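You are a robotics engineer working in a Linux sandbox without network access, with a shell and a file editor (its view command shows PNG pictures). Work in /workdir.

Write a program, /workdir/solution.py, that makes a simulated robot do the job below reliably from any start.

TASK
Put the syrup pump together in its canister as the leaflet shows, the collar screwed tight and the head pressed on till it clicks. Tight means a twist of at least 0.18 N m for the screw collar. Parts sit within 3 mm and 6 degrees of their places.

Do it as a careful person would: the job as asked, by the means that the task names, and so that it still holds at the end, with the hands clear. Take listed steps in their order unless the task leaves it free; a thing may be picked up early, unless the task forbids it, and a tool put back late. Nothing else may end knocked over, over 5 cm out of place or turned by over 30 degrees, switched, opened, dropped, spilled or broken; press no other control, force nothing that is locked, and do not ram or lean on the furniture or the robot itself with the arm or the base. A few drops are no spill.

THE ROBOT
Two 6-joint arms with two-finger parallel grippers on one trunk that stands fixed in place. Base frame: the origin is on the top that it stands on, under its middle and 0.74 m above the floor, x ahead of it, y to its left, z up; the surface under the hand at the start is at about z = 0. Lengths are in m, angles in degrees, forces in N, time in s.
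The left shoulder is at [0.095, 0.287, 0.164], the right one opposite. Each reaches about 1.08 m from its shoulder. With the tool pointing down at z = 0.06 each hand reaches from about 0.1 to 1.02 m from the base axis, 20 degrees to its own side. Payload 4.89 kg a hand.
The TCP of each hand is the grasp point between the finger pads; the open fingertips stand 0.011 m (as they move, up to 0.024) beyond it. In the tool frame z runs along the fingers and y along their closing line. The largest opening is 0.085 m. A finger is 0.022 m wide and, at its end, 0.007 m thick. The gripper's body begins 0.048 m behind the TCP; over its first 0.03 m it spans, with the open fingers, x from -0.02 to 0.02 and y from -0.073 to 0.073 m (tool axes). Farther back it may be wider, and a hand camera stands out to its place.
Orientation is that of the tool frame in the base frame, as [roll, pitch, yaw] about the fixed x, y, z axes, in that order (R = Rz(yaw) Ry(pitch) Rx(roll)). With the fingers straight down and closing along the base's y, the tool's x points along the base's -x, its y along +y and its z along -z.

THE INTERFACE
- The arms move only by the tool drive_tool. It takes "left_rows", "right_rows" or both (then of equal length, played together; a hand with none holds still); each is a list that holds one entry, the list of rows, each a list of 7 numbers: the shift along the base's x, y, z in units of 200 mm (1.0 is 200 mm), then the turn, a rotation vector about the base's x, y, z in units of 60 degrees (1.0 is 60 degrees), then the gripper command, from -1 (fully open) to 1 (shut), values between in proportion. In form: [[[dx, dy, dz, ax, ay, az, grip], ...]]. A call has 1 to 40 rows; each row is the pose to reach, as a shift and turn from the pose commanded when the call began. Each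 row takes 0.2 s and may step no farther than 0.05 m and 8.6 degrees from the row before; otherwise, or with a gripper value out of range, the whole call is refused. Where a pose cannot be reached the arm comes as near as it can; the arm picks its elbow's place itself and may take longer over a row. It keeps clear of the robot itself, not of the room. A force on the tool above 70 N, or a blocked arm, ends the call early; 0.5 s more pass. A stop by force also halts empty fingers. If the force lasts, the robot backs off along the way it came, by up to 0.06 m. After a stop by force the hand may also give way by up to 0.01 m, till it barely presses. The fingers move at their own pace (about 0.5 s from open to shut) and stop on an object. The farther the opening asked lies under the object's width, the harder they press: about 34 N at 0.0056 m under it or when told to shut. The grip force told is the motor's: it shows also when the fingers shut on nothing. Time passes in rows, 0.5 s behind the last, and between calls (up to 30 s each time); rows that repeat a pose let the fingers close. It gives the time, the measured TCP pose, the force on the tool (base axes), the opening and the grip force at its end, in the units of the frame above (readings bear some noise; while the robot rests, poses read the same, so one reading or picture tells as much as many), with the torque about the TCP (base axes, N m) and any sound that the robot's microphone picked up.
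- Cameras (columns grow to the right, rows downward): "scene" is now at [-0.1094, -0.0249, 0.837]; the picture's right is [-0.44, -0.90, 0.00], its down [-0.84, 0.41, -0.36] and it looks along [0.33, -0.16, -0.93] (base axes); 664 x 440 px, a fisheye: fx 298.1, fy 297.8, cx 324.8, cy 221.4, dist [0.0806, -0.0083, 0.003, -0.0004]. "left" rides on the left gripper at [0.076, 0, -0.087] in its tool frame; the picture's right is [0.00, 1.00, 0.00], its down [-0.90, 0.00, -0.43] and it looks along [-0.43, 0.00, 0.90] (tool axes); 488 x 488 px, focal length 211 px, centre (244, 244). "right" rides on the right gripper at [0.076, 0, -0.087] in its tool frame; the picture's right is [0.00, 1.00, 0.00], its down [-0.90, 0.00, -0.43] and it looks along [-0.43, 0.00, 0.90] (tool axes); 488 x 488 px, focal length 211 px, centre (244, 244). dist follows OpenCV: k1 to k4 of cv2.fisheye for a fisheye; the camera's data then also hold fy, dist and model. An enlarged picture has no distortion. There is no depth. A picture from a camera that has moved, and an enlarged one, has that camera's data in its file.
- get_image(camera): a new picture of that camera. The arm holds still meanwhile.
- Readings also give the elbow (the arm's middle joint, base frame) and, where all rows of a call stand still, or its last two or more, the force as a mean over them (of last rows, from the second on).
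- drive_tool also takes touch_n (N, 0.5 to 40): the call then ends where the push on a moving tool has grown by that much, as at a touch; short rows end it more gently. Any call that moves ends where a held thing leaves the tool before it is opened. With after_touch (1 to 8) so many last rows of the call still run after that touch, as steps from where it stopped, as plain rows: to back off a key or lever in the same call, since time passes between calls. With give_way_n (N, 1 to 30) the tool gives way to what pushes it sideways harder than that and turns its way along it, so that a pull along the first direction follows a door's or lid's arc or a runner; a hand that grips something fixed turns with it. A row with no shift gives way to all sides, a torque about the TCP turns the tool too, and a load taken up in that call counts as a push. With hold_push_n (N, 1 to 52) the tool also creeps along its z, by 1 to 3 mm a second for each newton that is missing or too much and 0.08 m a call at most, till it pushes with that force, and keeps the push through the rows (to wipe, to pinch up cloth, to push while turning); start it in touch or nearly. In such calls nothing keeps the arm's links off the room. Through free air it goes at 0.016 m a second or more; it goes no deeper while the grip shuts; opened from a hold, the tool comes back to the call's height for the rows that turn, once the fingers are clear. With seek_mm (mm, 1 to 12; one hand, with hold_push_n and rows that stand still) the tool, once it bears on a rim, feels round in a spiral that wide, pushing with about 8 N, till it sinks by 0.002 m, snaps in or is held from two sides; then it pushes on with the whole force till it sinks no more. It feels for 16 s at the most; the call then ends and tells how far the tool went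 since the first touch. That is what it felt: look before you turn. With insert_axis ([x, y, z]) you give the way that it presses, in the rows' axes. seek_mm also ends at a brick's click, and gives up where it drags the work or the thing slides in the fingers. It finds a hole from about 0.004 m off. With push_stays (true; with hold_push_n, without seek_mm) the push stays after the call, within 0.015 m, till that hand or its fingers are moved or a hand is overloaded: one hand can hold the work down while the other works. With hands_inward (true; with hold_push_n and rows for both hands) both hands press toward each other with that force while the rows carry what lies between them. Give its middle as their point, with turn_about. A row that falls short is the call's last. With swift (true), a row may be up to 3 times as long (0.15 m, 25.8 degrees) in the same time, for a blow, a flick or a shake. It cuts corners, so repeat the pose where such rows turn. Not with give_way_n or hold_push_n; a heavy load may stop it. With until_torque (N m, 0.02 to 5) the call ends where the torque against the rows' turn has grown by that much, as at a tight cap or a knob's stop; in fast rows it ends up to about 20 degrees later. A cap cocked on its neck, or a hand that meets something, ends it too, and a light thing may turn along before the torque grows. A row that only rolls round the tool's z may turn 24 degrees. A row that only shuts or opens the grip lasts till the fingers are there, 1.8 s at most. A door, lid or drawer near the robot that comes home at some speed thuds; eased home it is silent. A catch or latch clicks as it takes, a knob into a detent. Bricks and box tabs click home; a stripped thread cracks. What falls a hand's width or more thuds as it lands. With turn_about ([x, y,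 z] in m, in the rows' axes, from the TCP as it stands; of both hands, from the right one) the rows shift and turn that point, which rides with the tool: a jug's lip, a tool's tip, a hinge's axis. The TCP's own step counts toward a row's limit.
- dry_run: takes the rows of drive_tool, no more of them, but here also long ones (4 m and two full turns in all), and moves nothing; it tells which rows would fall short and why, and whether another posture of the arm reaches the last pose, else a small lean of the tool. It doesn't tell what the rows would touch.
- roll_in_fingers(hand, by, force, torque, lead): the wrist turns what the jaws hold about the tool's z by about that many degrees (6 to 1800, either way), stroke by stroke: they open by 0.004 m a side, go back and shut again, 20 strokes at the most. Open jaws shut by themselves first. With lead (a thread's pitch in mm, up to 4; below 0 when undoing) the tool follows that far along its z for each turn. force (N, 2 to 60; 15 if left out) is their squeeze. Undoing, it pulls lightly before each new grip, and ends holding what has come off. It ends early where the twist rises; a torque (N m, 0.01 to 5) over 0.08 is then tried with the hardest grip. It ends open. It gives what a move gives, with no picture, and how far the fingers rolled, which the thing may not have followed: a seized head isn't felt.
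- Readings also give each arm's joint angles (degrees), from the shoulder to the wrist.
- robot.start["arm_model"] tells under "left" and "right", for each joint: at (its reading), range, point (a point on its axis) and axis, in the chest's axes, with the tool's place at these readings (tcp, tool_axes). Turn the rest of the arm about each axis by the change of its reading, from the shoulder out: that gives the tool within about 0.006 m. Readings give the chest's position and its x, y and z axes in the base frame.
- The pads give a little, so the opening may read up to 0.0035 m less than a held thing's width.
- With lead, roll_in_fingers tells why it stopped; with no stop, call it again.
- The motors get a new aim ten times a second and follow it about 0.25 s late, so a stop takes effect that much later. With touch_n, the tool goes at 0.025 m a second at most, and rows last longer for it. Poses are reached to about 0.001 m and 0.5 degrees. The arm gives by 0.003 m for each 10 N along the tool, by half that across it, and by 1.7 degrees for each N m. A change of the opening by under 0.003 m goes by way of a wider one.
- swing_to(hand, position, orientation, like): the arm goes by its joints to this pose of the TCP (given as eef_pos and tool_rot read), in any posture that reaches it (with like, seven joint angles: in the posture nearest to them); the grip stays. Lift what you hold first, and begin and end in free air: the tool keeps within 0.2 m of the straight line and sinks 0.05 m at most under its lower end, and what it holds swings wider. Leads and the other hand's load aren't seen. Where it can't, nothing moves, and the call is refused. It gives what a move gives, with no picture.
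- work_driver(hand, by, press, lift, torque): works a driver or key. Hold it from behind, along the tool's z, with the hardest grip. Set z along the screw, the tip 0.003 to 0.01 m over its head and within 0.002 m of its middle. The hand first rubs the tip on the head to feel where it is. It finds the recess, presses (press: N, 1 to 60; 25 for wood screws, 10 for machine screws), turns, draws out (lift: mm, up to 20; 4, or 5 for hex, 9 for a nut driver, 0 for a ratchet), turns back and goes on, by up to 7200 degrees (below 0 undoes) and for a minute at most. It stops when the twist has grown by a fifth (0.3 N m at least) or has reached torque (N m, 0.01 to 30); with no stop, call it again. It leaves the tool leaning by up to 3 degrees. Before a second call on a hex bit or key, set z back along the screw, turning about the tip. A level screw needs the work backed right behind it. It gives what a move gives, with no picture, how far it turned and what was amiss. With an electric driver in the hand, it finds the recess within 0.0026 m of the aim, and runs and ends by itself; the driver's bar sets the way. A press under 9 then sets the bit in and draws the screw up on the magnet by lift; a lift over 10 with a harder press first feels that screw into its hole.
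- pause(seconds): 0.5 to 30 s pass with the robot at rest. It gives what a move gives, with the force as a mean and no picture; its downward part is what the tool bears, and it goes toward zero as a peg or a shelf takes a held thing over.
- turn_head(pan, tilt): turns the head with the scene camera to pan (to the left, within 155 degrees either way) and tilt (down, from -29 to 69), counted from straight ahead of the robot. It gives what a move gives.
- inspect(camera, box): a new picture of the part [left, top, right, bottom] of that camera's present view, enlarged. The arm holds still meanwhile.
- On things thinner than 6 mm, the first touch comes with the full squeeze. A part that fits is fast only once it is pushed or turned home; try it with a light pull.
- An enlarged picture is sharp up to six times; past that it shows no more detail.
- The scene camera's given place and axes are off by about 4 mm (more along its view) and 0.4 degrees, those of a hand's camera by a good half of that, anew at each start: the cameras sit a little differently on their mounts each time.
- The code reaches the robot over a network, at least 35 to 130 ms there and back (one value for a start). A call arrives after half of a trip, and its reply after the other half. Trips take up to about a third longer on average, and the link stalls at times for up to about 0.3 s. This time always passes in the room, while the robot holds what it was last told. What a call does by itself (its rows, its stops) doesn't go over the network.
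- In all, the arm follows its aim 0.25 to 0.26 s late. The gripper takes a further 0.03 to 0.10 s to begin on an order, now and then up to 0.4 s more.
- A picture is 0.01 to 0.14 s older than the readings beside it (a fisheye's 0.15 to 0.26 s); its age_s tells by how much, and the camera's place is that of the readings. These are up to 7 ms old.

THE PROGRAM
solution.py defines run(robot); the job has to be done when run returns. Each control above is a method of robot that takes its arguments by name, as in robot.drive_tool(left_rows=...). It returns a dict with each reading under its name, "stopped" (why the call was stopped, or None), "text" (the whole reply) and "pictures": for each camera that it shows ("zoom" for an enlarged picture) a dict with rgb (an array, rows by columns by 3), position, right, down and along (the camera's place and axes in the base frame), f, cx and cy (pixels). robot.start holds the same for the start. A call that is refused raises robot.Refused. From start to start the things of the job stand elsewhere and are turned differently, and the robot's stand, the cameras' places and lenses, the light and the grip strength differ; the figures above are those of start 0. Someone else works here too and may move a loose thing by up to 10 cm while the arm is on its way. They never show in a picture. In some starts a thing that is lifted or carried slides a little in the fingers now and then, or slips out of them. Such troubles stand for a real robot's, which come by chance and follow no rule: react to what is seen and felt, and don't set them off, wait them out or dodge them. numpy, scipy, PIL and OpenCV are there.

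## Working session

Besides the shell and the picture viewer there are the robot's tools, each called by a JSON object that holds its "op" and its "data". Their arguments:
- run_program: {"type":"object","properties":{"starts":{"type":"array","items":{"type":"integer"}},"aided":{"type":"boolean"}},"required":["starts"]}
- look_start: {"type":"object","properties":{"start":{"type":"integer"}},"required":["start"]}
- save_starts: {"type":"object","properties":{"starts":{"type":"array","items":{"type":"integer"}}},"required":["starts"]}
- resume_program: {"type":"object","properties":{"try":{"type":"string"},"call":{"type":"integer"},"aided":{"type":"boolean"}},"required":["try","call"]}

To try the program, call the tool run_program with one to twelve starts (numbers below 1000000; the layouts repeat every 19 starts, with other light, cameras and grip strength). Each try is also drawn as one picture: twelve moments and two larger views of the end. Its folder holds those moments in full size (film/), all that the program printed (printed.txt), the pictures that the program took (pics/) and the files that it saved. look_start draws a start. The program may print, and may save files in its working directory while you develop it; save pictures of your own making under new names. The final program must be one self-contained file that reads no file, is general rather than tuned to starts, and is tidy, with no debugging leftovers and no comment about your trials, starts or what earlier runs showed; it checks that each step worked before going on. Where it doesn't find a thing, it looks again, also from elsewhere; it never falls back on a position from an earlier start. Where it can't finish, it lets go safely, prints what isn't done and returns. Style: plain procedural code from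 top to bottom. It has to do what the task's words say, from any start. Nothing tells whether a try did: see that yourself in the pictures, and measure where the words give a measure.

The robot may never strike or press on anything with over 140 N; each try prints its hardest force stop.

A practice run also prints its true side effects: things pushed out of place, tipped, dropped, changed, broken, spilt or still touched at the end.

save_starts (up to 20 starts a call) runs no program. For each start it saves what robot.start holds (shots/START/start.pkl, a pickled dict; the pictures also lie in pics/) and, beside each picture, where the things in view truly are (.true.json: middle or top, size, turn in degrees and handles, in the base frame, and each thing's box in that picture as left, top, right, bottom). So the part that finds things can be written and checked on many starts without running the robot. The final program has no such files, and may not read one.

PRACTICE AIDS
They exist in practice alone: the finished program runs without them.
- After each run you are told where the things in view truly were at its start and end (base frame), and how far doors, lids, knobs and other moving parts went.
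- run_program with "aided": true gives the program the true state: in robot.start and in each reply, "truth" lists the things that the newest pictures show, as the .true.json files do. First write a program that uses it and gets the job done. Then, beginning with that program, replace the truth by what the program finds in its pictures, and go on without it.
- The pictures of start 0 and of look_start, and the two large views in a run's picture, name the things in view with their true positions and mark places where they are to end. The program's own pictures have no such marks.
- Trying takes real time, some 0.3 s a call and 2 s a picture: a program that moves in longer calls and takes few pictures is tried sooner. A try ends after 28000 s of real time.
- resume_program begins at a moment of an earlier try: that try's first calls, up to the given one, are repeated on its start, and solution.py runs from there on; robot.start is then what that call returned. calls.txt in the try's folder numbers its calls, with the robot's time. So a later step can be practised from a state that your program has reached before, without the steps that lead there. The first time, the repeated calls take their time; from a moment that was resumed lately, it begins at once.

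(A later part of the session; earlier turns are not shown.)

```bash
cd /workdir && cat src/k_build.py src/dev_hooks.py src/dev_tools.py tools/mk.sh tools/lib.py; ls runs tools
```

```text
# ---------------------------------------------------------------- building

# How far above its seat a part rests before it is screwed or pressed home.
LOOSE = {"collar": 0.0135, "head": 0.009}
THREAD_PITCH, TIGHT, PRESS = 3, 0.3, 24


def press(cell, hand, depth, most):
    """Press down in short steps; tells whether a click came before this depth or force."""
    for _ in range(int(depth / 0.0015)):
        reply = drive(cell, hand, shifted(tool_pose(cell, hand), -0.0015 * UP))
        if "snap" in reply["text"] or "click" in reply["text"]:
            return True
        if reply[hand + "_force"][2] > most:
            break
    return False


def lower_in(cell, hand):
    """Aim the hovering part at the pump and lower it by feel; tells whether it went all the way."""
    check_canister(cell, *SIDE)
    target, top = pump_top(cell)
    views = [look(cell, camera, top - 0.01 * UP, 0.08) for camera in SIDE]
    place = fit(target, cell.places[target], views, all_but(cell, target), [0.004, 0.002, 0.001, 0.001], [0.002, 0.002, 0.001, 1, 1, 1])[0]
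    entry = apply(place, height_of(target) * UP)
    measure_load(cell, hand)
    name, in_hand = cell.held[hand]
    rotation = (tool_pose(cell, hand) @ in_hand)[:3, :3]
    rotation = turn_onto(rotation[:, 2], UP) @ rotation
    if name == "head":
        rotation = cell.places["canister"][:3, :3]
    low, guided = release_height(cell, name, in_hand, opening_now(cell, hand)), top[2] - GUIDED[name]
    feet = [entry + 0.015 * UP, entry + 0.005 * UP, [*entry[:2], max(guided, low)], [*top[:2], max(guided - 0.004, low)], [*top[:2], low]]
    goals = pose(rotation, feet) @ np.linalg.inv(in_hand)
    glide(cell, hand, goals[0], 0.005)
    for k, goal in enumerate(goals[1:]):
        if glide(cell, hand, goal, 0.002, touch_n=4)["stopped"]:
            break
        if k == 0:
            settle(cell, hand, goal)
    deep = max(low, SEAT[name] + LOOSE.get(name, 0)) + 0.004
    if (tool_pose(cell, hand) @ in_hand)[2, 3] > deep:
        drive(cell, hand, [tool_pose(cell, hand)] * 2, hold_push_n=4, seek_mm=4, insert_axis=[0, 0, -1])
    return (tool_pose(cell, hand) @ in_hand)[2, 3] < deep


def put_in(cell):
    """Carry the held part to the pump, lower it in and let it go; gives the hand that did so."""
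    for _ in range(3):
        (hand, (name, in_hand)), = cell.held.items()
        way = plan_insertion(cell, hand, name, in_hand, opening_now(cell, hand))
        if way is None:
            hand_over(cell, hand)
            continue
        park(cell, OTHER[hand])
        travel(cell, hand, way[0])
        watch_load(cell, hand, pump_top(cell)[1] + np.outer([0, HOVER, HOVER + 0.4 * height_of(name)], UP), way)
        if lower_in(cell, hand):
            if name == "head":
                cell.clicked = press(cell, hand, 0.02, PRESS)
            let_go(cell, hand)
            cell.places[name] = shifted(seat_of(cell, name), LOOSE.get(name, 0) * UP)
            rise(cell, hand, cell.places[name][2, 3] + height_of(name))
            rise(cell, hand)
            return hand
        rise(cell, hand)
    put_down(cell, *cell.held)
    raise RuntimeError(f"the {name} did not go in")


def over_pump(cell, hand, height):
    """Bring a hand down the pump's axis from above, till its TCP is at this height."""
    choices = cell.places["canister"] @ pose(turn(UP, np.arange(0, 360, 10)) @ POINT_DOWN, height * UP)
    goal = choices[np.nan_to_num(np.abs(joints_for(hand, choices)[:, 5]), nan=360).argmin()]
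    park(cell, OTHER[hand])
    travel(cell, hand, backed(goal, 0.29 - height))
    check_canister(cell, hand)
    goal[:2, 3] = cell.places["canister"][:2, 3]
    if glide(cell, hand, goal, 0.004, touch_n=5)["stopped"] and tool_pose(cell, hand)[2, 3] > goal[2, 3] + 0.003:
        raise RuntimeError("the fingers met something above the pump")
    settle(cell, hand, goal)


def tighten_collar(cell, hand):
    """Screw the collar down, gripping it as low as the plunger's stem lets the hand come."""
    set_opening(cell, hand, HOLDS["collar"][0][1] + SPARE + 0.004)
    over_pump(cell, hand, SEAT["plunger"] + height_of("plunger") - 0.045)
    for _ in range(5):
        reply = call(cell, "roll_in_fingers", hand=hand, by=1800, force=20, torque=TIGHT, lead=THREAD_PITCH)
        if reply["stopped"]:
            break
    rise(cell, hand)
    if "torque asked for" not in (reply["stopped"] or ""):
        raise RuntimeError(f"the collar did not come tight: {reply['stopped']}")


def press_head(cell, hand):
    """Press the head home with the shut fingertips."""
    set_opening(cell, hand, 0)
    over_pump(cell, hand, cell.places["head"][2, 3] + height_of("head") + fingertip(0) + 0.005)
    cell.clicked = press(cell, hand, 0.035, 2 * PRESS)
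    rise(cell, hand, 0.25)


def off_seat(cell, name):
    """How far a part is from its seat: sideways, upward and in degrees."""
    place, seat = cell.places[name], seat_of(cell, name)
    shift = middle_of(name, place) - middle_of(name, seat)
    tilt = min(angle_between(one[:3, 2], UP) for one in same_places(name, place))
    return np.hypot(*shift[:2]), shift[2], np.linalg.norm(rotation_between(seat, place)) if name == "head" else tilt


def is_on_pump(cell, name, above):
    if name not in cell.places:
        return False
    sideways, upward, degrees = off_seat(cell, name)
    return sideways < 0.004 and -0.003 < upward < above + 0.003 and degrees < 6


def build_in(cell, name):
    """One try at a step of the leaflet, going on from however things stand."""
    hand = "left" if cell.places["canister"][1, 3] > 0 else "right"
    if name == "head":
        find_label(cell)
    if not is_on_pump(cell, name, LOOSE.get(name, 0)):
        if not cell.held:
            pick_up(cell, name)
        hand = put_in(cell)
    if name == "collar":
        tighten_collar(cell, hand)
    if name == "head" and not cell.clicked:
        press_head(cell, hand)
    place = look_at_pump(cell, hand, name)
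    if place is None:
        del cell.places[name]
        raise RuntimeError(f"the {name} does not show in the pump")
    cell.places[name] = place
    if not is_on_pump(cell, name, 0):
        raise RuntimeError(f"the {name} does not sit in its place")
    cell.built.append(name)


def take_stock(cell):
    """After trouble: get the hands clear and find everything again."""
    call(cell, "pause", seconds=1)
    for hand in SIDE:
        if hand not in cell.held and cell.asked[hand] == 0:
            set_opening(cell, hand, cell.held_width[hand] + SPARE)
        rise(cell, hand, 0.25)
    in_hands = [name for name, _ in cell.held.values()]
    survey(cell, [name for name in MATERIAL if name not in cell.built[1:] + in_hands], ["leaflet", "canister"])
    name = list(SEAT)[len(cell.built)]
    if name in cell.handled and not in_hands:
        place = look_at_pump(cell, "right", name)
        if place is not None:
            cell.places[name] = place


def persist(cell, step, *arguments):
    """Do a step; where it goes wrong, take stock and try again."""
    for attempt in range(6):
        try:
            if attempt:
                take_stock(cell)
            return step(cell, *arguments)
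        except RuntimeError as trouble:
            print(f"Trouble: {trouble}.")
    raise RuntimeError("the step failed again and again")


def clear_hands(cell):
    for hand in SIDE:
        rise(cell, hand, 0.25)
    for hand in list(cell.held):
        put_down(cell, hand)
    for hand in SIDE:
        park(cell, hand)


def run(robot):
    cell = SimpleNamespace(robot=robot, readings=dict(robot.start), places={}, built=["canister"], far=0.9, clicked=False,
                           held={}, handled=set(), missed_grips=[], held_width=dict.fromkeys(SIDE, 0.0), asked=dict.fromkeys(SIDE, FULL_OPENING),
                           mount={}, mount_error=dict.fromkeys(SIDE, np.eye(4)))
    for hand in SIDE:
        cell.mount[hand] = np.linalg.inv(tool_pose(cell, hand)) @ camera_pose(robot.start["pictures"][hand])
    try:
        for hand in SIDE:
            rise(cell, hand, 0.38)
        survey(cell, ["leaflet", "canister"], ["leaflet", "canister"])
        for hand in ("right", "left"):
            persist(cell, calibrate, hand)
        cell.places = {name: cell.places[name] for name in ("leaflet", "canister")}
        persist(cell, survey, list(MATERIAL), ["leaflet", "canister"])
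        for name in list(SEAT)[1:]:
            persist(cell, build_in, name)
        print("The pump is put together.")
    except RuntimeError as trouble:
        print(f"Giving up, as {trouble}. Not done: {', '.join(list(SEAT)[len(cell.built):])}.")
    try:
        clear_hands(cell)
    except RuntimeError as trouble:
        print(f"The hands could not be parked: {trouble}.")

import sys as _sys, resource as _res, traceback as _tb
_L = open("log.txt", "w"); _S = {"cell": None, "n": 0, "truth": {}}
def _log(*a):
    c = _S["cell"]; print(f"{_S['n']:4d} {c.readings['time'] if c else 0:5.0f}", *a, file=_L, flush=True)
def _callers(k=2):
    f = _sys._getframe(k); out = []
    while f:
        if f.f_code.co_name[0] not in "_<" and f.f_code.co_name not in ("persist", "run", "picture_of", "call", "drive", "glide"): out.append(f.f_code.co_name)
        f = f.f_back
    return out
def _hook(name):
    def _deco(g):
        f = globals()[name]; globals()[name] = lambda *a, **k: g(f, *a, **k)
    return _deco
def _err(name, p):
    if p is None: return "None"
    t = _S["truth"].get(name); c = apply(p, [.029 * (name == "head"), 0, height_of(name) / 2])
    s = f"at {c * 1000} tilt {angle_between(p[:3, 2], UP):.1f}"
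    if t: s += f" err {(c - t['centre']) * 1000} ttilt {t['tilt']}"
    if t and name in ("head", "canister"): s += f" dyaw {(np.degrees(np.arctan2(p[1, 0], p[0, 0])) - t['yaw'] + 270) % 360 - 180:.1f}"
    return s
@_hook("call")
def _(f, cell, control, **k):
    _S["cell"] = cell; _S["n"] += 1; cell.readings.pop("truth", None)
    try: r = f(cell, control, **k)
    finally:
        R = cell.readings
        for t in R.get("truth", []): _S["truth"][t["name"].split()[-1] if "board" not in t["name"] else "tube board" if t["centre"][2] > .03 else "pin board"] = t
        extra = [l for l in R["text"].split("\n") if l and not l.startswith(("left_", "right_", "left joints", "right joints", "chest", "head pan", "time"))]
        if extra and control != "inspect": _log("  !", _callers()[:1], [e[:150] for e in extra])
    if _callers()[0] == "press": h = [x for x in SIDE if x + "_rows" in k][0]; _log("    press", R[h + "_eef_pos"], R[h + "_force"])
    return r
def _keep(cell, v):
    v["tag"] = "/".join(_callers(3)[:3]); p = dev_pack(v)
    p.update(n=_S["n"], places=dict(cell.places), held=dict(cell.held), built=list(cell.built), tools={h: tool_pose(cell, h) for h in SIDE}, truth=dict(_S["truth"])); DEV["views"].append(p); return v
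@_hook("look")
def _(f, cell, *a): return _keep(cell, f(cell, *a))
@_hook("look_wide")
def _(f, cell, *a): return _keep(cell, f(cell, *a))
for _n in ("find_at", "find_between"):
    @_hook(_n)
    def _(f, cell, name, *a):
        r = f(cell, name, *a); _log("   ", f.__name__, _callers()[:1], name, f"{r[1]:.2f}", _err(name, r[0])); return r
@_hook("fit")
def _(f, name, *a):
    r = f(name, *a)
    if _callers()[0] != "home_in": _log("    fit", _callers()[:2], name, f"{r[1]:.2f}", _err(name, r[0]), f"moved {(r[0] - a[0])[:3, 3] * 1000}")
    return r
@_hook("home_in")
def _(f, name, *a):
    r = f(name, *a)
    if _callers()[0] == "look_at_pump": _log("    home_in", name, f"{r[1]:.2f}", _err(name, r[0]))
    return r
@_hook("fit_mount")
def _(f, *a):
    r = f(*a); _log("    mount", r[0][:3, 3] * 1000, _err("canister", r[1]), np.array(r[2]) * 100); return r
@_hook("set_opening")
def _(f, cell, hand, o):
    r = f(cell, hand, o)
    if o == 0: _log("    shut", r, cell.readings[hand + "_gripper_force"], cell.readings[hand + "_force"])
    return r
@_hook("plan_pick")
def _(f, *a):
    r = f(*a); _log("    plan", r[0], r[2].tilt, r[2].cost); return r
@_hook("lower_in")
def _(f, cell, hand):
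    r = f(cell, hand); _log("    lowered", r, (tool_pose(cell, hand) @ cell.held[hand][1])[:3, 3] * 1000, cell.readings[hand + "_force"]); return r
@_hook("find_label")
def _(f, cell):
    f(cell); _log("    label", _err("canister", cell.places["canister"]))
for _n in "survey calibrate build_in pick_up put_in tighten_collar press_head look_at_pump take_stock hand_over put_down clear_hands go_to_see in_barrel".split():
    @_hook(_n)
    def _(f, *a, **k):
        if f.__name__ != "go_to_see": _log(f.__name__, *[x for x in a if isinstance(x, str)])
        try: r = f(*a, **k)
        except RuntimeError as e:
            if not hasattr(e, "seen"): e.seen = 1; _log("  TROUBLE", e, [x.name for x in _tb.extract_tb(e.__traceback__) if x.name[0] not in "_<"])
            raise
        if r is False: _log("   ", f.__name__, "False", _callers()[:2])
        return r
@_hook("run")
def _(f, robot):
    t0 = _time.time()
    try: f(robot)
    finally:
        pickle.dump(DEV["views"], open("views.pkl", "wb")); _log("END real", round(_time.time() - t0), "cpu", round(_time.process_time()), "MB", _res.getrusage(0).ru_maxrss // 1000)


import pickle, time as _time
np.set_printoptions(precision=1, suppress=True, linewidth=170)
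DEV = {"views": [], "n": 0}
def dev_draw(view, items):
    im = np.clip(view["rgb"], 0, 255).astype(np.uint8).copy()
    for name, place in items:
        P, _ = outline(name, place, view["eye"][:3, 3], 3 * pixel_size(view, place[:3, 3]))
        P = P[shows(view, P, (MAST, NO_BOXES))]
        for u in project(view, P):
            im[int(u[1] + .5), int(u[0] + .5)] = (255, 0, 255) if name != "head" else (0, 255, 255)
    return im
def dev_sheet(ims, cols, fn, size=None):
    if size: ims = [cv2.resize(i, (size, size * i.shape[0] // i.shape[1]), interpolation=cv2.INTER_AREA) for i in ims]
    h = max(i.shape[0] for i in ims); w = max(i.shape[1] for i in ims)
    M = np.zeros((h * ((len(ims) + cols - 1) // cols), w * cols, 3), np.uint8)
    for i, im in enumerate(ims): M[i // cols * h:i // cols * h + im.shape[0], i % cols * w:i % cols * w + im.shape[1]] = im
    cv2.imwrite(fn, M[..., ::-1])
def dev_pack(view):
    v = {k: x for k, x in view.items() if k in ("camera", "given", "eye", "f", "centre", "robot", "tag", "pixels per mm")}
    v["png"] = cv2.imencode(".png", np.clip(view["rgb"], 0, 255).astype(np.uint8))[1]
    return v
def dev_unpack(v):
    v = dict(v); v["rgb"] = cv2.imdecode(v.pop("png"), 1).astype(np.float32)
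    v.setdefault("pixels per mm", v["f"] / 1000 / (v["eye"][2, 3] if v["tag"] == "wide" else .24)); return v
def dev_pose(p): return f"pos {p[:3, 3] * 1000} z {np.degrees(p[:3, 2])}"
def along(axis, p):
    u, v = across(unit(axis)); return pose(np.stack([u, v, unit(axis)], 1), p)
LOG = []
cd /workdir; cat src/[a-z]_*.py src/dev_tools.py src/dev_hooks.py "$@" > solution.py; python3 -m py_compile solution.py
import sys,json,os,time,glob,pickle
def build(extra=(), pat='[a-z]_*.py'):
    return ''.join(open(f).read() for f in sorted(glob.glob('/workdir/src/'+pat))+['/workdir/src/dev_tools.py']+list(extra))
_s=build(); open('/tmp/_lib%d.py'%(os.getpid()%4),'w').write(_s); exec(compile(_s,'/tmp/_lib%d.py'%(os.getpid()%4),'exec'))
def load(fn): return [dev_unpack(v) for v in pickle.load(open(fn,'rb'))]
def truth_of(n):
    T={}
    for c in('scene','left','right'):
        t=json.load(open(f'/workdir/shots/{n%19}/pics/000_{c}.true.json')); t=t if isinstance(t,list) else t['things']
        for e in t:
            k=e['name'].split()[-1]
            if k=='board': k='tube board' if e['centre'][2]>.03 else 'pin board'
            T[k]=e
    return T
def run_of(n): return f'/workdir/runs/{"013" if n<12 else "014"}_start{n}/views.pkl'
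def load_layout(n):
    V=load(run_of(n))
    for v in V[:4]:
        im=v['rgb']; v['rgb']=joined([joined([im[y:y+488,x:x+488] for y in (0,488)],0) for x in (0,488,976)],1)
    return V
def load_cal(n):
    V=load_layout(n); M=pickle.load(open('/workdir/tools/mounts.pkl','rb'))[n]
    for v in V: v['eye']=v['given']@M[v['camera']]
    return V
def truth_full(n):
    T=truth_of(n); n%=19
    if n==1: T['ring']=dict(centre=[.323,-.512,.015],yaw=0,tilt=0)
    if n==10: T['collar']=dict(centre=[.213,-.423,.025],yaw=0,tilt=0)
    if n==16: T['head']=dict(centre=[.2,-.527,.023],yaw=-85,tilt=0)
    if 'ball' not in T and 'tube board' in T: T['ball']=dict(centre=apply(pose(turn(UP,T['tube board']['yaw']+90),[*T['tube board']['centre'][:2],0]),[-.04,-.06,.027]).tolist(),yaw=0,tilt=0)
    return T
runs:
002_start0
003_start0
004_start0
005_start0
006_start0
007_start0
007_start11
007_start13
008_start0
009_start0
010_start0
011_start0
012_start0
013_start0
013_start1
013_start10
013_start11
013_start2
013_start3
013_start4
013_start5
013_start6
013_start7
013_start8
013_start9
014_start12
014_start13
014_start14
014_start15
014_start16
014_start17
014_start18
015_start0
015_start10
016_start0
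017_start0
018_start0

tools:
P0.pkl
P1.pkl
P10.pkl
P11.pkl
P12.pkl
P13.pkl
P14.pkl
P15.pkl
P16.pkl
P17.pkl
P18.pkl
P2.pkl
P3.pkl
P4.pkl
P5.pkl
P6.pkl
P7.pkl
P8.pkl
P9.pkl
all.sh
fake.py
lib.py
mk.sh
mont.py
mounts.pkl
plan.py
shapefit.py
sub.py
```

```bash
cd /workdir && bash tools/mk.sh && df -h . | tail -1 && du -sh runs
```

```text
/dev/vda        252G  2.5G   79G   3% /
1012M	runs
```

{"op": "run_program", "data": {"starts": [0,1,11,15], "aided": true}}

```text
start 0: the program ran to its end; ended at 751 s after 424 calls; force stops 0; side effects: none; picture: runs/019_start0/film.png
truly, at the start (base frame, m): syrup canister middle [0.372, 0.05, 0.072], turned -165.0 degrees; pump barrel middle [0.374, 0.18, 0.015], turned 80.0 degrees; steel spring middle [0.131, 0.205, 0.021], turned 9.0 degrees; pump plunger middle [0.462, 0.159, 0.009], turned -178.0 degrees; portion ring middle [0.431, -0.07, 0.007], turned 164.0 degrees; screw collar middle [0.247, -0.198, 0.025], turned 158.0 degrees; pump head middle [0.223, -0.104, 0.015], turned -99.0 degrees; leaflet middle [0.592, 0.103, 0.133], turned -91.0 degrees; parts board middle [0.308, -0.259, 0.017], turned -102.0 degrees; parts board middle [0.358, 0.32, 0.042], turned -90.0 degrees
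truly, at the end (base frame, m): syrup canister middle [0.372, 0.05, 0.072], turned -164.0 degrees; pump barrel middle [0.372, 0.051, 0.093], turned -50.0 degrees; pump plunger middle [0.373, 0.05, 0.172], turned 167.0 degrees; portion ring middle [0.372, 0.05, 0.169], turned 89.0 degrees; screw collar middle [0.372, 0.05, 0.146], turned -142.0 degrees; pump head middle [0.365, 0.078, 0.213], turned -164.0 degrees
The pump is put together.

start 1: the program ran to its end; ended at 811 s after 432 calls; force stops 0; side effects: none; picture: runs/019_start1/film.png
truly, at the start (base frame, m): syrup canister middle [0.334, -0.099, 0.072], turned 54.0 degrees; pump barrel middle [0.46, 0.18, 0.023], turned 77.0 degrees; valve ball middle [0.315, 0.137, 0.027], turned -91.0 degrees; steel spring middle [0.364, 0.305, 0.029], turned -89.0 degrees; pump plunger middle [0.181, 0.226, 0.009], turned 179.0 degrees; screw collar middle [0.241, -0.343, 0.025], turned 53.0 degrees; pump head middle [0.362, -0.399, 0.023], turned -76.0 degrees; leaflet middle [0.614, -0.107, 0.133], turned -91.0 degrees; parts board middle [0.356, 0.196, 0.042], turned -91.0 degrees; parts board middle [0.32, -0.413, 0.017], turned -113.0 degrees
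truly, at the end (base frame, m): syrup canister middle [0.333, -0.099, 0.072], turned 51.0 degrees; pump barrel middle [0.333, -0.099, 0.093], turned -26.0 degrees; valve ball middle [0.333, -0.099, 0.085], turned -95.0 degrees; steel spring middle [0.333, -0.1, 0.113], turned -117.0 degrees; pump plunger middle [0.333, -0.099, 0.172], turned -149.0 degrees; portion ring middle [0.333, -0.099, 0.169], turned -66.0 degrees; screw collar middle [0.333, -0.099, 0.146], turned 5.0 degrees; pump head middle [0.355, -0.117, 0.212], turned 51.0 degrees; parts board middle [0.32, -0.413, 0.017], turned -113.0 degrees
The pump is put together.

start 11: the program ran to its end; ended at 895 s after 691 calls; force stops 0; side effects: none; picture: runs/019_start11/film.png
truly, at the start (base frame, m): syrup canister middle [0.313, -0.03, 0.072], turned 46.0 degrees; pump barrel middle [0.364, 0.18, 0.023], turned -170.0 degrees; steel spring middle [0.409, 0.3, 0.029], turned 89.0 degrees; pump plunger middle [0.174, 0.219, 0.009], turned -91.0 degrees; portion ring middle [0.263, -0.213, 0.015], turned -98.0 degrees; screw collar middle [0.376, -0.227, 0.025], turned -115.0 degrees; pump head middle [0.286, -0.346, 0.023], turned 174.0 degrees; leaflet middle [0.609, -0.012, 0.133], turned -92.0 degrees; parts board middle [0.352, -0.295, 0.017], turned -88.0 degrees; parts board middle [0.35, 0.195, 0.042], turned -91.0 degrees
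truly, at the end (base frame, m): syrup canister middle [0.313, -0.03, 0.072], turned 46.0 degrees; pump barrel middle [0.313, -0.03, 0.093], turned 20.0 degrees; steel spring middle [0.413, 0.199, 0.029], turned 34.0 degrees; pump plunger middle [0.312, -0.03, 0.13], turned 44.0 degrees; portion ring middle [0.263, -0.213, 0.015], turned -98.0 degrees; screw collar middle [0.376, -0.227, 0.025], turned -115.0 degrees; pump head middle [0.286, -0.346, 0.023], turned 174.0 degrees
Trouble: the barrel slipped out of the fingers.
Trouble: the spring slipped out of the fingers.
Trouble: the plunger does not show in the pump.
Trouble: the plunger was not found.
Trouble: the plunger was not found.
Trouble: the plunger was not found.
Trouble: the plunger was not found.
Trouble: the plunger was not found.
Giving up, as the step failed again and again. Not done: plunger, collar, ring, head.

start 15: the program ran to its end; ended at 820 s after 420 calls; force stops 0; side effects: none; picture: runs/019_start15/film.png
truly, at the start (base frame, m): syrup canister middle [0.294, -0.075, 0.072], turned -174.0 degrees; pump barrel middle [0.233, 0.303, 0.022], turned -13.0 degrees; steel spring middle [0.301, 0.335, 0.029], turned 28.0 degrees; pump plunger middle [0.227, 0.213, 0.046], turned -61.0 degrees; portion ring middle [0.307, 0.056, 0.007], turned -28.0 degrees; screw collar middle [0.431, -0.342, 0.022], turned 3.0 degrees; pump head middle [0.168, -0.327, 0.013], turned -1.0 degrees; leaflet middle [0.602, -0.026, 0.133], turned -95.0 degrees; parts board middle [0.326, 0.239, 0.042], turned -103.0 degrees; parts board middle [0.299, -0.329, 0.017], turned -93.0 degrees
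truly, at the end (base frame, m): syrup canister middle [0.293, -0.075, 0.072], turned -174.0 degrees; pump plunger middle [0.293, -0.075, 0.172], turned -33.0 degrees; portion ring middle [0.293, -0.075, 0.169], turned 17.0 degrees; screw collar middle [0.293, -0.075, 0.146], turned -159.0 degrees; pump head middle [0.291, -0.046, 0.214], turned -175.0 degrees
The pump is put together.
```

```bash
cd /workdir; cut -c1-210 runs/019_start11/log.txt | head -170
```

```text
   2     4 survey
  32    24     find_between ['survey'] leaflet 0.53 at [617.3  -8.5  -1.5] tilt 0.0 err [   8.3    3.5 -134.5] ttilt 0
  32    24     find_between ['survey'] canister 0.66 at [313.2 -28.4  73.9] tilt 0.0 err [0.2 1.6 1.9] ttilt 0 dyaw 44.0
  32    24 calibrate right
  44    56     mount [-1.3  0.7  4. ] at [313.2 -29.7  70.6] tilt 0.0 err [ 0.2  0.3 -1.4] ttilt 0 dyaw 44.0 [72.1 73.  76.3 76.7 74.3]
  44    56 calibrate left
  57    90     mount [-1.4 -0.7  4.7] at [313.7 -30.4  70.6] tilt 0.0 err [ 0.7 -0.4 -1.4] ttilt 0 dyaw 44.0 [75.6 74.2 73.4 64.4 74.6]
  57    90 survey
  86   110     find_at ['survey'] leaflet 0.70 at [615.9 -11.6   2. ] tilt 0.0 err [   6.9    0.4 -131. ] ttilt 0
  86   110     find_at ['survey'] canister 0.62 at [314.1 -30.   70.5] tilt 0.0 err [ 1.1  0.  -1.5] ttilt 0 dyaw 44.0
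  86   110     find_between ['survey'] tube board 0.69 at [350.5 194.8  39.3] tilt 0.0 err [ 0.5 -0.2 -2.7] ttilt 0
  86   110     find_between ['survey'] pin board 0.59 at [ 352.6 -294.8   15.2] tilt 0.0 err [ 0.6  0.2 -1.8] ttilt 0
  86   110     find_between ['survey'] head 0.75 at [ 286.1 -344.7   22.6] tilt 1.9 err [ 0.1  1.3 -0.4] ttilt 0 dyaw -0.5
  86   110     find_between ['survey'] plunger 0.74 at [174.5 218.5   8.4] tilt 94.3 err [ 0.5 -0.5 -0.6] ttilt 95
  86   110     find_between ['survey'] ring 0.70 at [ 263.5 -211.8   15.3] tilt 1.7 err [0.5 1.2 0.3] ttilt 0
  86   110     find_between ['survey'] barrel 0.62 at [364.8 179.5  22.9] tilt 85.3 err [ 0.8 -0.5 -0.1] ttilt 85
  86   110     find_between ['survey'] collar 0.48 at [ 376.2 -226.7   24.2] tilt 1.1 err [ 0.2  0.3 -0.8] ttilt 0
  86   110     find_between ['survey'] spring 0.57 at [409.  299.4  29.5] tilt 0.0 err [-0.  -0.6  0.5] ttilt 0
  86   110     find_between ['survey'] ball 0.54 at [310. 134.  26.] tilt 0.0 err [ 1. -1. -1.] ttilt 0
  86   110 build_in barrel
  86   110 pick_up barrel
  86   110     plan left -75 2.5
  91   147     find_at ['locate'] barrel 0.59 at [364.8 179.5  22.4] tilt 85.3 err [ 0.8 -0.5 -0.6] ttilt 85
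  91   147     find_between ['locate'] barrel 0.60 at [364.8 179.5  22.4] tilt 85.3 err [ 0.8 -0.5 -0.6] ttilt 85
  92   147     plan left -75 2.5
  96   158     find_at ['take_hold'] barrel 0.43 at [365.2 179.4  22.5] tilt 85.1 err [ 1.2 -0.6 -0.5] ttilt 85
 104   168     shut 0.0286 26.5 [0.1, -0.9, 0.1]
 106   172   ! ['rise'] ['stopped in row 9 (left hand): the held thing left the tool; the commanded pose is now the measured one']
 106   172   TROUBLE the barrel slipped out of the fingers ['pick_up', 'rise', 'glide', 'drive', 'call']
 106   172 take_stock
 109   177 survey
 139   199     find_at ['survey'] leaflet 0.65 at [616.  -11.8   1.3] tilt 0.0 err [   7.     0.2 -131.7] ttilt 0
 139   199     find_at ['survey'] canister 0.67 at [314.1 -30.   70.9] tilt 0.0 err [ 1.1  0.  -1.1] ttilt 0 dyaw 44.0
 139   199     find_at ['survey'] tube board 0.68 at [350.6 194.4  39.7] tilt 0.0 err [ 0.6 -0.6 -2.3] ttilt 0
 139   199     find_at ['survey'] pin board 0.63 at [ 352.7 -295.1   15.1] tilt 0.0 err [ 0.7 -0.1 -1.9] ttilt 0
 139   199     find_at ['survey'] head 0.75 at [ 286.2 -345.2   21.8] tilt 1.9 err [ 0.2  0.8 -1.2] ttilt 0 dyaw -0.4
 139   199     find_at ['survey'] plunger 0.73 at [174.7 218.3   8.6] tilt 94.2 err [ 0.7 -0.7 -0.4] ttilt 95
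 139   199     find_at ['survey'] ring 0.74 at [ 263.7 -212.    15.2] tilt 2.5 err [0.7 1.  0.2] ttilt 0
 139   199     find_at ['survey'] collar 0.54 at [ 376.4 -226.7   24.3] tilt 0.5 err [ 0.4  0.3 -0.7] ttilt 0
 139   199     find_at ['survey'] spring 0.54 at [409.1 299.3  29.6] tilt 0.4 err [ 0.1 -0.7  0.6] ttilt 0
 139   199     find_between ['find_at'] ball 0.55 at [310.5 134.   26. ] tilt 0.0 err [ 1.5 -1.  -1. ] ttilt 0
 139   199     find_at ['survey'] ball 0.55 at [310.5 134.   26. ] tilt 0.0 err [ 1.5 -1.  -1. ] ttilt 0
 139   199     find_between ['survey'] barrel 0.64 at [338.8 197.   23.2] tilt 85.3 err [0.8 0.  0.2] ttilt 85
 139   199 look_at_pump right barrel
 144   216     fit ['check_canister', 'look_at_pump'] canister 0.76 at [313.6 -29.8  70.5] tilt 0.0 err [ 0.6  0.2 -1.5] ttilt 0 dyaw 44.0 moved [-0.1  0.6  0. ]
 144   216     home_in barrel 0.14 at [312.2 -36.1  87.8] tilt 5.4 err [ -25.8 -233.1   64.8] ttilt 85
 144   216     home_in barrel 0.15 at [310.1 -28.3  90. ] tilt 5.4 err [ -27.9 -225.3   67. ] ttilt 85
 144   216 build_in barrel
 144   216 pick_up barrel
 144   216     plan left 75 2.5
 149   229     find_at ['locate'] barrel 0.60 at [338.7 197.4  22.5] tilt 85.5 err [ 0.7  0.4 -0.5] ttilt 85
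 149   229     find_between ['locate'] barrel 0.60 at [338.7 197.4  22.5] tilt 85.5 err [ 0.7  0.4 -0.5] ttilt 85
 150   229     plan left 90 3.0
 153   234     find_at ['take_hold'] barrel 0.67 at [338.  197.7  22.6] tilt 85.5 err [ 0.   0.7 -0.4] ttilt 85
 156   240   ! ['take_hold'] ["stopped in row 16 (left hand): the force on the tool changed by as much as was asked; the commanded pose now lies on the row's line, as far along as t"]
 157   241     shut 0.0278 27.1 [-0.1, 0.5, 0.6]
 159   245 put_in
 163   254     fit ['check_canister', 'lower_in'] canister 0.73 at [312.9 -29.7  70.6] tilt 0.0 err [-0.1  0.3 -1.4] ttilt 0 dyaw 44.0 moved [-0.7  0.1  0.1]
 165   254     fit ['lower_in', 'put_in'] canister 0.80 at [312.8 -29.5  70.4] tilt 0.1 err [-0.2  0.5 -1.6] ttilt 0 dyaw 44.0 moved [-0.1  0.  -0.1]
 167   254     fit ['measure_load', 'lower_in'] barrel 0.76 at [312.4 -30.8 236.3] tilt 0.3 err [-0.6 -0.8 -0.7] ttilt 0 moved [ 0.5 -0.2 -0.5]
 167   254     fit ['measure_load', 'lower_in'] barrel 0.74 at [312.4 -30.6 236.2] tilt 0.5 err [-0.6 -0.6 -0.8] ttilt 0 moved [ 0.3 -0.7 -0. ]
 167   254     fit ['measure_load', 'lower_in'] barrel 0.75 at [312.4 -30.7 236.2] tilt 0.4 err [-0.6 -0.7 -0.8] ttilt 0 moved [ 0.2 -0.4 -0. ]
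 174   270   ! ['lower_in'] ["stopped in row 32 (left hand): the force on the tool changed by as much as was asked; the commanded pose now lies on the row's line, as far along as t"]
 175   277   ! ['lower_in'] ['the left tool went since the first touch: [0.0002, 0.0003, -0.0343]', 'stopped in row 2 (left hand): it sank and bears again, or is held from two sides; the commanded pose is now t
 175   277     lowered True [313.2 -30.7  55.9] [-0.6, 0.4, 1.5]
 178   282 look_at_pump left barrel
 184   295     fit ['check_canister', 'look_at_pump'] canister 0.72 at [313.8 -30.2  70.7] tilt 0.0 err [ 0.8 -0.2 -1.3] ttilt 0 dyaw 44.0 moved [ 0.9 -0.6  0.2]
 184   295     home_in barrel 0.31 at [311.9 -30.3  92.1] tilt 0.6 err [-0.1 -0.3 -0.9] ttilt 0
 184   295     home_in barrel 0.31 at [311.7 -30.9  92.1] tilt 0.8 err [-0.3 -0.9 -0.9] ttilt 0
 184   295 build_in ball
 184   295 pick_up ball
 184   295     plan left 0 0.0
 188   303     find_between ['find_at'] ball 0.43 at [309.  134.5  26. ] tilt 0.0 err [ 0.  -0.5 -1. ] ttilt 0
 188   303     find_at ['locate'] ball 0.43 at [309.  134.5  26. ] tilt 0.0 err [ 0.  -0.5 -1. ] ttilt 0
 188   303     find_between ['locate'] ball 0.43 at [309.  134.5  26. ] tilt 0.0 err [ 0.  -0.5 -1. ] ttilt 0
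 189   303     fit ['check_canister', 'pick_up'] canister 0.69 at [313.9 -30.   70.5] tilt 0.0 err [ 0.9 -0.  -1.5] ttilt 0 dyaw 44.0 moved [ 0.1  0.2 -0. ]
 189   303     plan left 0 0.0
 192   310     find_between ['find_at'] ball 0.36 at [309.  134.5  26. ] tilt 0.0 err [ 0.  -0.5 -1. ] ttilt 0
 192   310     find_at ['take_hold'] ball 0.36 at [309.  134.5  26. ] tilt 0.0 err [ 0.  -0.5 -1. ] ttilt 0
 195   315     shut 0.014 26.8 [-0.2, 0.7, 2.0]
 197   320 put_in
 201   329     fit ['check_canister', 'lower_in'] canister 0.75 at [313.5 -30.1  71.2] tilt 0.0 err [ 0.5 -0.1 -0.8] ttilt 0 dyaw 44.0 moved [-0.3  0.2  0.7]
 203   329     fit ['lower_in', 'put_in'] barrel 0.57 at [312.4 -30.1  92.6] tilt 0.1 err [ 0.4 -0.1 -0.4] ttilt 0 moved [-1.1 -0.2  0.6]
 214   342     lowered True [314.  -30.3 154.7] [0.2, -0.6, -0.2]
 216   345 look_at_pump left ball
 217   349 in_barrel left ball
 219   351     fit ['check_canister', 'in_barrel'] canister 0.85 at [313.6 -30.2  70.4] tilt 0.0 err [ 0.6 -0.2 -1.6] ttilt 0 dyaw 44.0 moved [ 0.1 -0.2 -0.1]
 220   351 build_in spring
 220   351 pick_up spring
 220   351     plan left 0 0.0
 224   359     find_at ['locate'] spring 0.54 at [408.8 299.4  26.7] tilt 0.1 err [-0.2 -0.6 -2.3] ttilt 0
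 224   359     find_between ['locate'] spring 0.58 at [408.8 299.5  24.8] tilt 0.0 err [-0.2 -0.5 -4.2] ttilt 0
 225   359     fit ['check_canister', 'pick_up'] canister 0.73 at [314.9 -29.5  70.4] tilt 0.0 err [ 1.9  0.5 -1.6] ttilt 0 dyaw 44.0 moved [ 1.2  0.8 -0.1]
 225   359     plan left 0 0.0
 229   371     find_at ['take_hold'] spring 0.53 at [408.7 299.   24.2] tilt 0.1 err [-0.3 -1.  -4.8] ttilt 0
 239   383     shut 0.0205 26.7 [-0.2, -0.1, -0.1]
 241   387 put_in
 242   391   ! ['travel'] ['heard: thud', 'stopped in row 17 (left hand): the held thing left the tool; the commanded pose is now the measured one']
 242   391   TROUBLE the spring slipped out of the fingers ['put_in', 'travel', 'drive', 'call']
 242   391 take_stock
 245   396 survey
 274   413     find_at ['survey'] leaflet 0.39 at [616.5 -10.4  -2.6] tilt 0.0 err [   7.5    1.6 -135.6] ttilt 0
 274   413     find_at ['survey'] canister 0.65 at [314.  -29.8  70.7] tilt 0.0 err [ 1.   0.2 -1.3] ttilt 0 dyaw 44.0
 274   413     find_at ['survey'] tube board 0.70 at [350.5 194.7  39.9] tilt 0.0 err [ 0.5 -0.3 -2.1] ttilt 0
 274   413     find_at ['survey'] pin board 0.63 at [ 352.7 -295.1   15.1] tilt 0.0 err [ 0.7 -0.1 -1.9] ttilt 0
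 274   413     find_at ['survey'] head 0.75 at [ 286.3 -345.1   21.9] tilt 1.7 err [ 0.3  0.9 -1.1] ttilt 0 dyaw -0.4
 274   413     find_at ['survey'] plunger 0.73 at [174.7 218.6   8.5] tilt 94.4 err [ 0.7 -0.4 -0.5] ttilt 95
 274   413     find_at ['survey'] ring 0.71 at [ 263.6 -211.9   14.9] tilt 1.4 err [ 0.6  1.1 -0.1] ttilt 0
 274   413     find_at ['survey'] collar 0.52 at [ 376.3 -226.7   24. ] tilt 0.7 err [ 0.3  0.3 -1. ] ttilt 0
 274   413     find_between ['survey'] spring 0.61 at [413.5 199.2  28.6] tilt 0.2 err [ 0.5  0.2 -0.4] ttilt 0
 274   413 look_at_pump right spring
 274   413 in_barrel right spring
 276   423     fit ['check_canister', 'in_barrel'] canister 0.86 at [313.3 -29.8  70.4] tilt 0.0 err [ 0.3  0.2 -1.6] ttilt 0 dyaw 44.0 moved [-0.3  0.5 -0.1]
 277   423 build_in spring
 277   423 look_at_pump right spring
 277   423 in_barrel right spring
 279   425     fit ['check_canister', 'in_barrel'] canister 0.85 at [313.2 -29.8  70.5] tilt 0.0 err [ 0.2  0.2 -1.5] ttilt 0 dyaw 44.0 moved [-0.1 -0.  -0. ]
 280   425 build_in plunger
 280   425 pick_up plunger
 280   425     plan left 90 5.0
 285   438     find_at ['locate'] plunger 0.72 at [174.1 218.4   7.4] tilt 94.2 err [ 0.1 -0.6 -1.6] ttilt 95
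 285   438     find_between ['locate'] plunger 0.72 at [174.  218.4   7.4] tilt 94.2 err [ 0.  -0.6 -1.6] ttilt 95
 286   438     plan left 105 7.5
 289   444     find_at ['take_hold'] plunger 0.65 at [174.1 218.7   7.3] tilt 96.0 err [ 0.1 -0.3 -1.7] ttilt 95
 298   455     shut 0.0217 27.2 [-0.7, -0.4, 0.3]
 300   459 put_in
 300   459 hand_over left
 304   467     fit ['measure_load', 'hand_over'] plunger 0.48 at [398.8   0.5 359.3] tilt 59.7 err [-0.2 -0.5 -1.7] ttilt 60 moved [0.4 0.1 0.1]
 304   467     fit ['measure_load', 'hand_over'] plunger 0.58 at [399.1   1.  360.6] tilt 60.4 err [ 0.1  0.  -0.4] ttilt 60 moved [ 0.  -0.1 -0. ]
 304   467     fit ['measure_load', 'hand_over'] plunger 0.60 at [399.    0.9 360.7] tilt 60.4 err [ 0.  -0.1 -0.3] ttilt 60 moved [-0.   0.1 -0. ]
 307   473     find_at ['take_hold'] plunger 0.64 at [400.3   2.2 359. ] tilt 60.3 err [ 1.3  1.2 -2. ] ttilt 60
 316   484     shut 0.0119 26.6 [-0.2, -0.5, 0.9]
 324   502     fit ['check_canister', 'lower_in'] canister 0.71 at [313.6 -30.   71.3] tilt 0.0 err [ 0.6 -0.  -0.7] ttilt 0 dyaw 44.0 moved [ 0.4 -0.2  0.8]
 326   502     fit ['lower_in', 'put_in'] barrel 0.62 at [312.6 -30.   92.8] tilt 0.2 err [-0.4 -0.  -0.2] ttilt 0 moved [-1.2  0.1  0.8]
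 328   502     fit ['measure_load', 'lower_in'] plunger 0.58 at [313.9 -28.3 224.3] tilt 0.5 err [-0.1  0.7 -0.7] ttilt 1 moved [ 0.1  0.1 -1. ]
 328   502     fit ['measure_load', 'lower_in'] plunger 0.59 at [313.9 -28.5 224.1] tilt 0.7 err [-0.1  0.5 -0.9] ttilt 1 moved [-0.  0. -0.]
 328   502     fit ['measure_load', 'lower_in'] plunger 0.59 at [313.8 -28.5 224.1] tilt 0.7 err [-0.2  0.5 -0.9] ttilt 1 moved [-0.  -0.1 -0. ]
 339   518     lowered True [312.8 -29.3 129.3] [-0.1, -0.2, 0.2]
 342   522 look_at_pump right plunger
 349   536     fit ['check_canister', 'look_at_pump'] canister 0.68 at [313.3 -29.8  70.7] tilt 0.0 err [ 0.3  0.2 -1.3] ttilt 0 dyaw 44.0 moved [-0.3  0.2  0.2]
 349   536     home_in plunger 0.10 at [311.3 -28.9 173.9] tilt 4.1 err [-0.7  1.1 43.9] ttilt 0
 349   536     home_in plunger 0.09 at [311.3 -28.8 178.9] tilt 3.7 err [-0.7  1.2 48.9] ttilt 0
 349   536   TROUBLE the plunger does not show in the pump ['build_in']
 349   536 take_stock
 351   540 survey
 381   562     find_at ['survey'] leaflet 0.48 at [617.2  -8.8  -3.7] tilt 0.0 err [   8.2    3.2 -136.7] ttilt 0
 381   562     find_at ['survey'] canister 0.67 at [313.9 -30.   71.1] tilt 0.0 err [ 0.9  0.  -0.9] ttilt 0 dyaw 44.0
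 381   562     find_at ['survey'] tube board 0.70 at [350.4 194.5  39.8] tilt 0.0 err [ 0.4 -0.5 -2.2] ttilt 0
 381   562     find_at ['survey'] pin board 0.62 at [ 352.7 -295.3   15.1] tilt 0.0 err [ 0.7 -0.3 -1.9] ttilt 0
 381   562     find_at ['survey'] head 0.74 at [ 286.2 -345.1   22. ] tilt 2.0 err [ 0.2  0.9 -1. ] ttilt 0 dyaw -0.4
 381   562     find_at ['survey'] ring 0.72 at [ 263.6 -212.1   15.2] tilt 2.2 err [0.6 0.9 0.2] ttilt 0
 381   562     find_at ['survey'] collar 0.53 at [ 376.3 -226.8   24.3] tilt 0.6 err [ 0.3  0.2 -0.7] ttilt 0
 381   562     find_between ['survey'] plunger 0.00 None
 413   596     find_between ['survey'] plunger 0.00 None
 413   596 look_at_pump right plunger
 418   607     fit ['check_canister', 'look_at_pump'] canister 0.74 at [313.4 -29.5  70.5] tilt 0.0 err [ 0.4  0.5 -1.5] ttilt 0 dyaw 44.0 moved [ 0.2  0.3 -0. ]
 418   607     home_in plunger 0.10 at [313.8 -29.8 169.9] tilt 7.4 err [ 1.8  0.2 39.9] ttilt 0
 418   607     home_in plunger 0.11 at [312.4 -30.2 173.3] tilt 2.1 err [ 0.4 -0.2 43.3] ttilt 0
 418   607 build_in plunger
 418   607 pick_up plunger
 418   607   TROUBLE the plunger was not found ['pick_up']
 418   607 take_stock
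 419   609 survey
 449   632     find_at ['survey'] leaflet 0.66 at [616.  -11.1   1.4] tilt 0.0 err [   7.     0.9 -131.6] ttilt 0
 449   632     find_at ['survey'] canister 0.63 at [314.  -29.8  70.7] tilt 0.0 err [ 1.   0.2 -1.3] ttilt 0 dyaw 44.0
 449   632     find_at ['survey'] tube board 0.72 at [350.5 194.9  39.5] tilt 0.0 err [ 0.5 -0.1 -2.5] ttilt 0
 449   632     find_at ['survey'] pin board 0.61 at [ 352.8 -295.    15.3] tilt 0.0 err [ 0.8 -0.  -1.7] ttilt 0
 449   632     find_at ['survey'] head 0.73 at [ 286.1 -345.1   22.2] tilt 1.7 err [ 0.1  0.9 -0.8] ttilt 0 dyaw -0.6
 449   632     find_at ['survey'] ring 0.70 at [ 263.5 -212.    15.2] tilt 2.3 err [0.5 1.  0.2] ttilt 0
 449   632     find_at ['survey'] collar 0.48 at [ 376.2 -226.7   24.2] tilt 0.9 err [ 0.2  0.3 -0.8] ttilt 0
```

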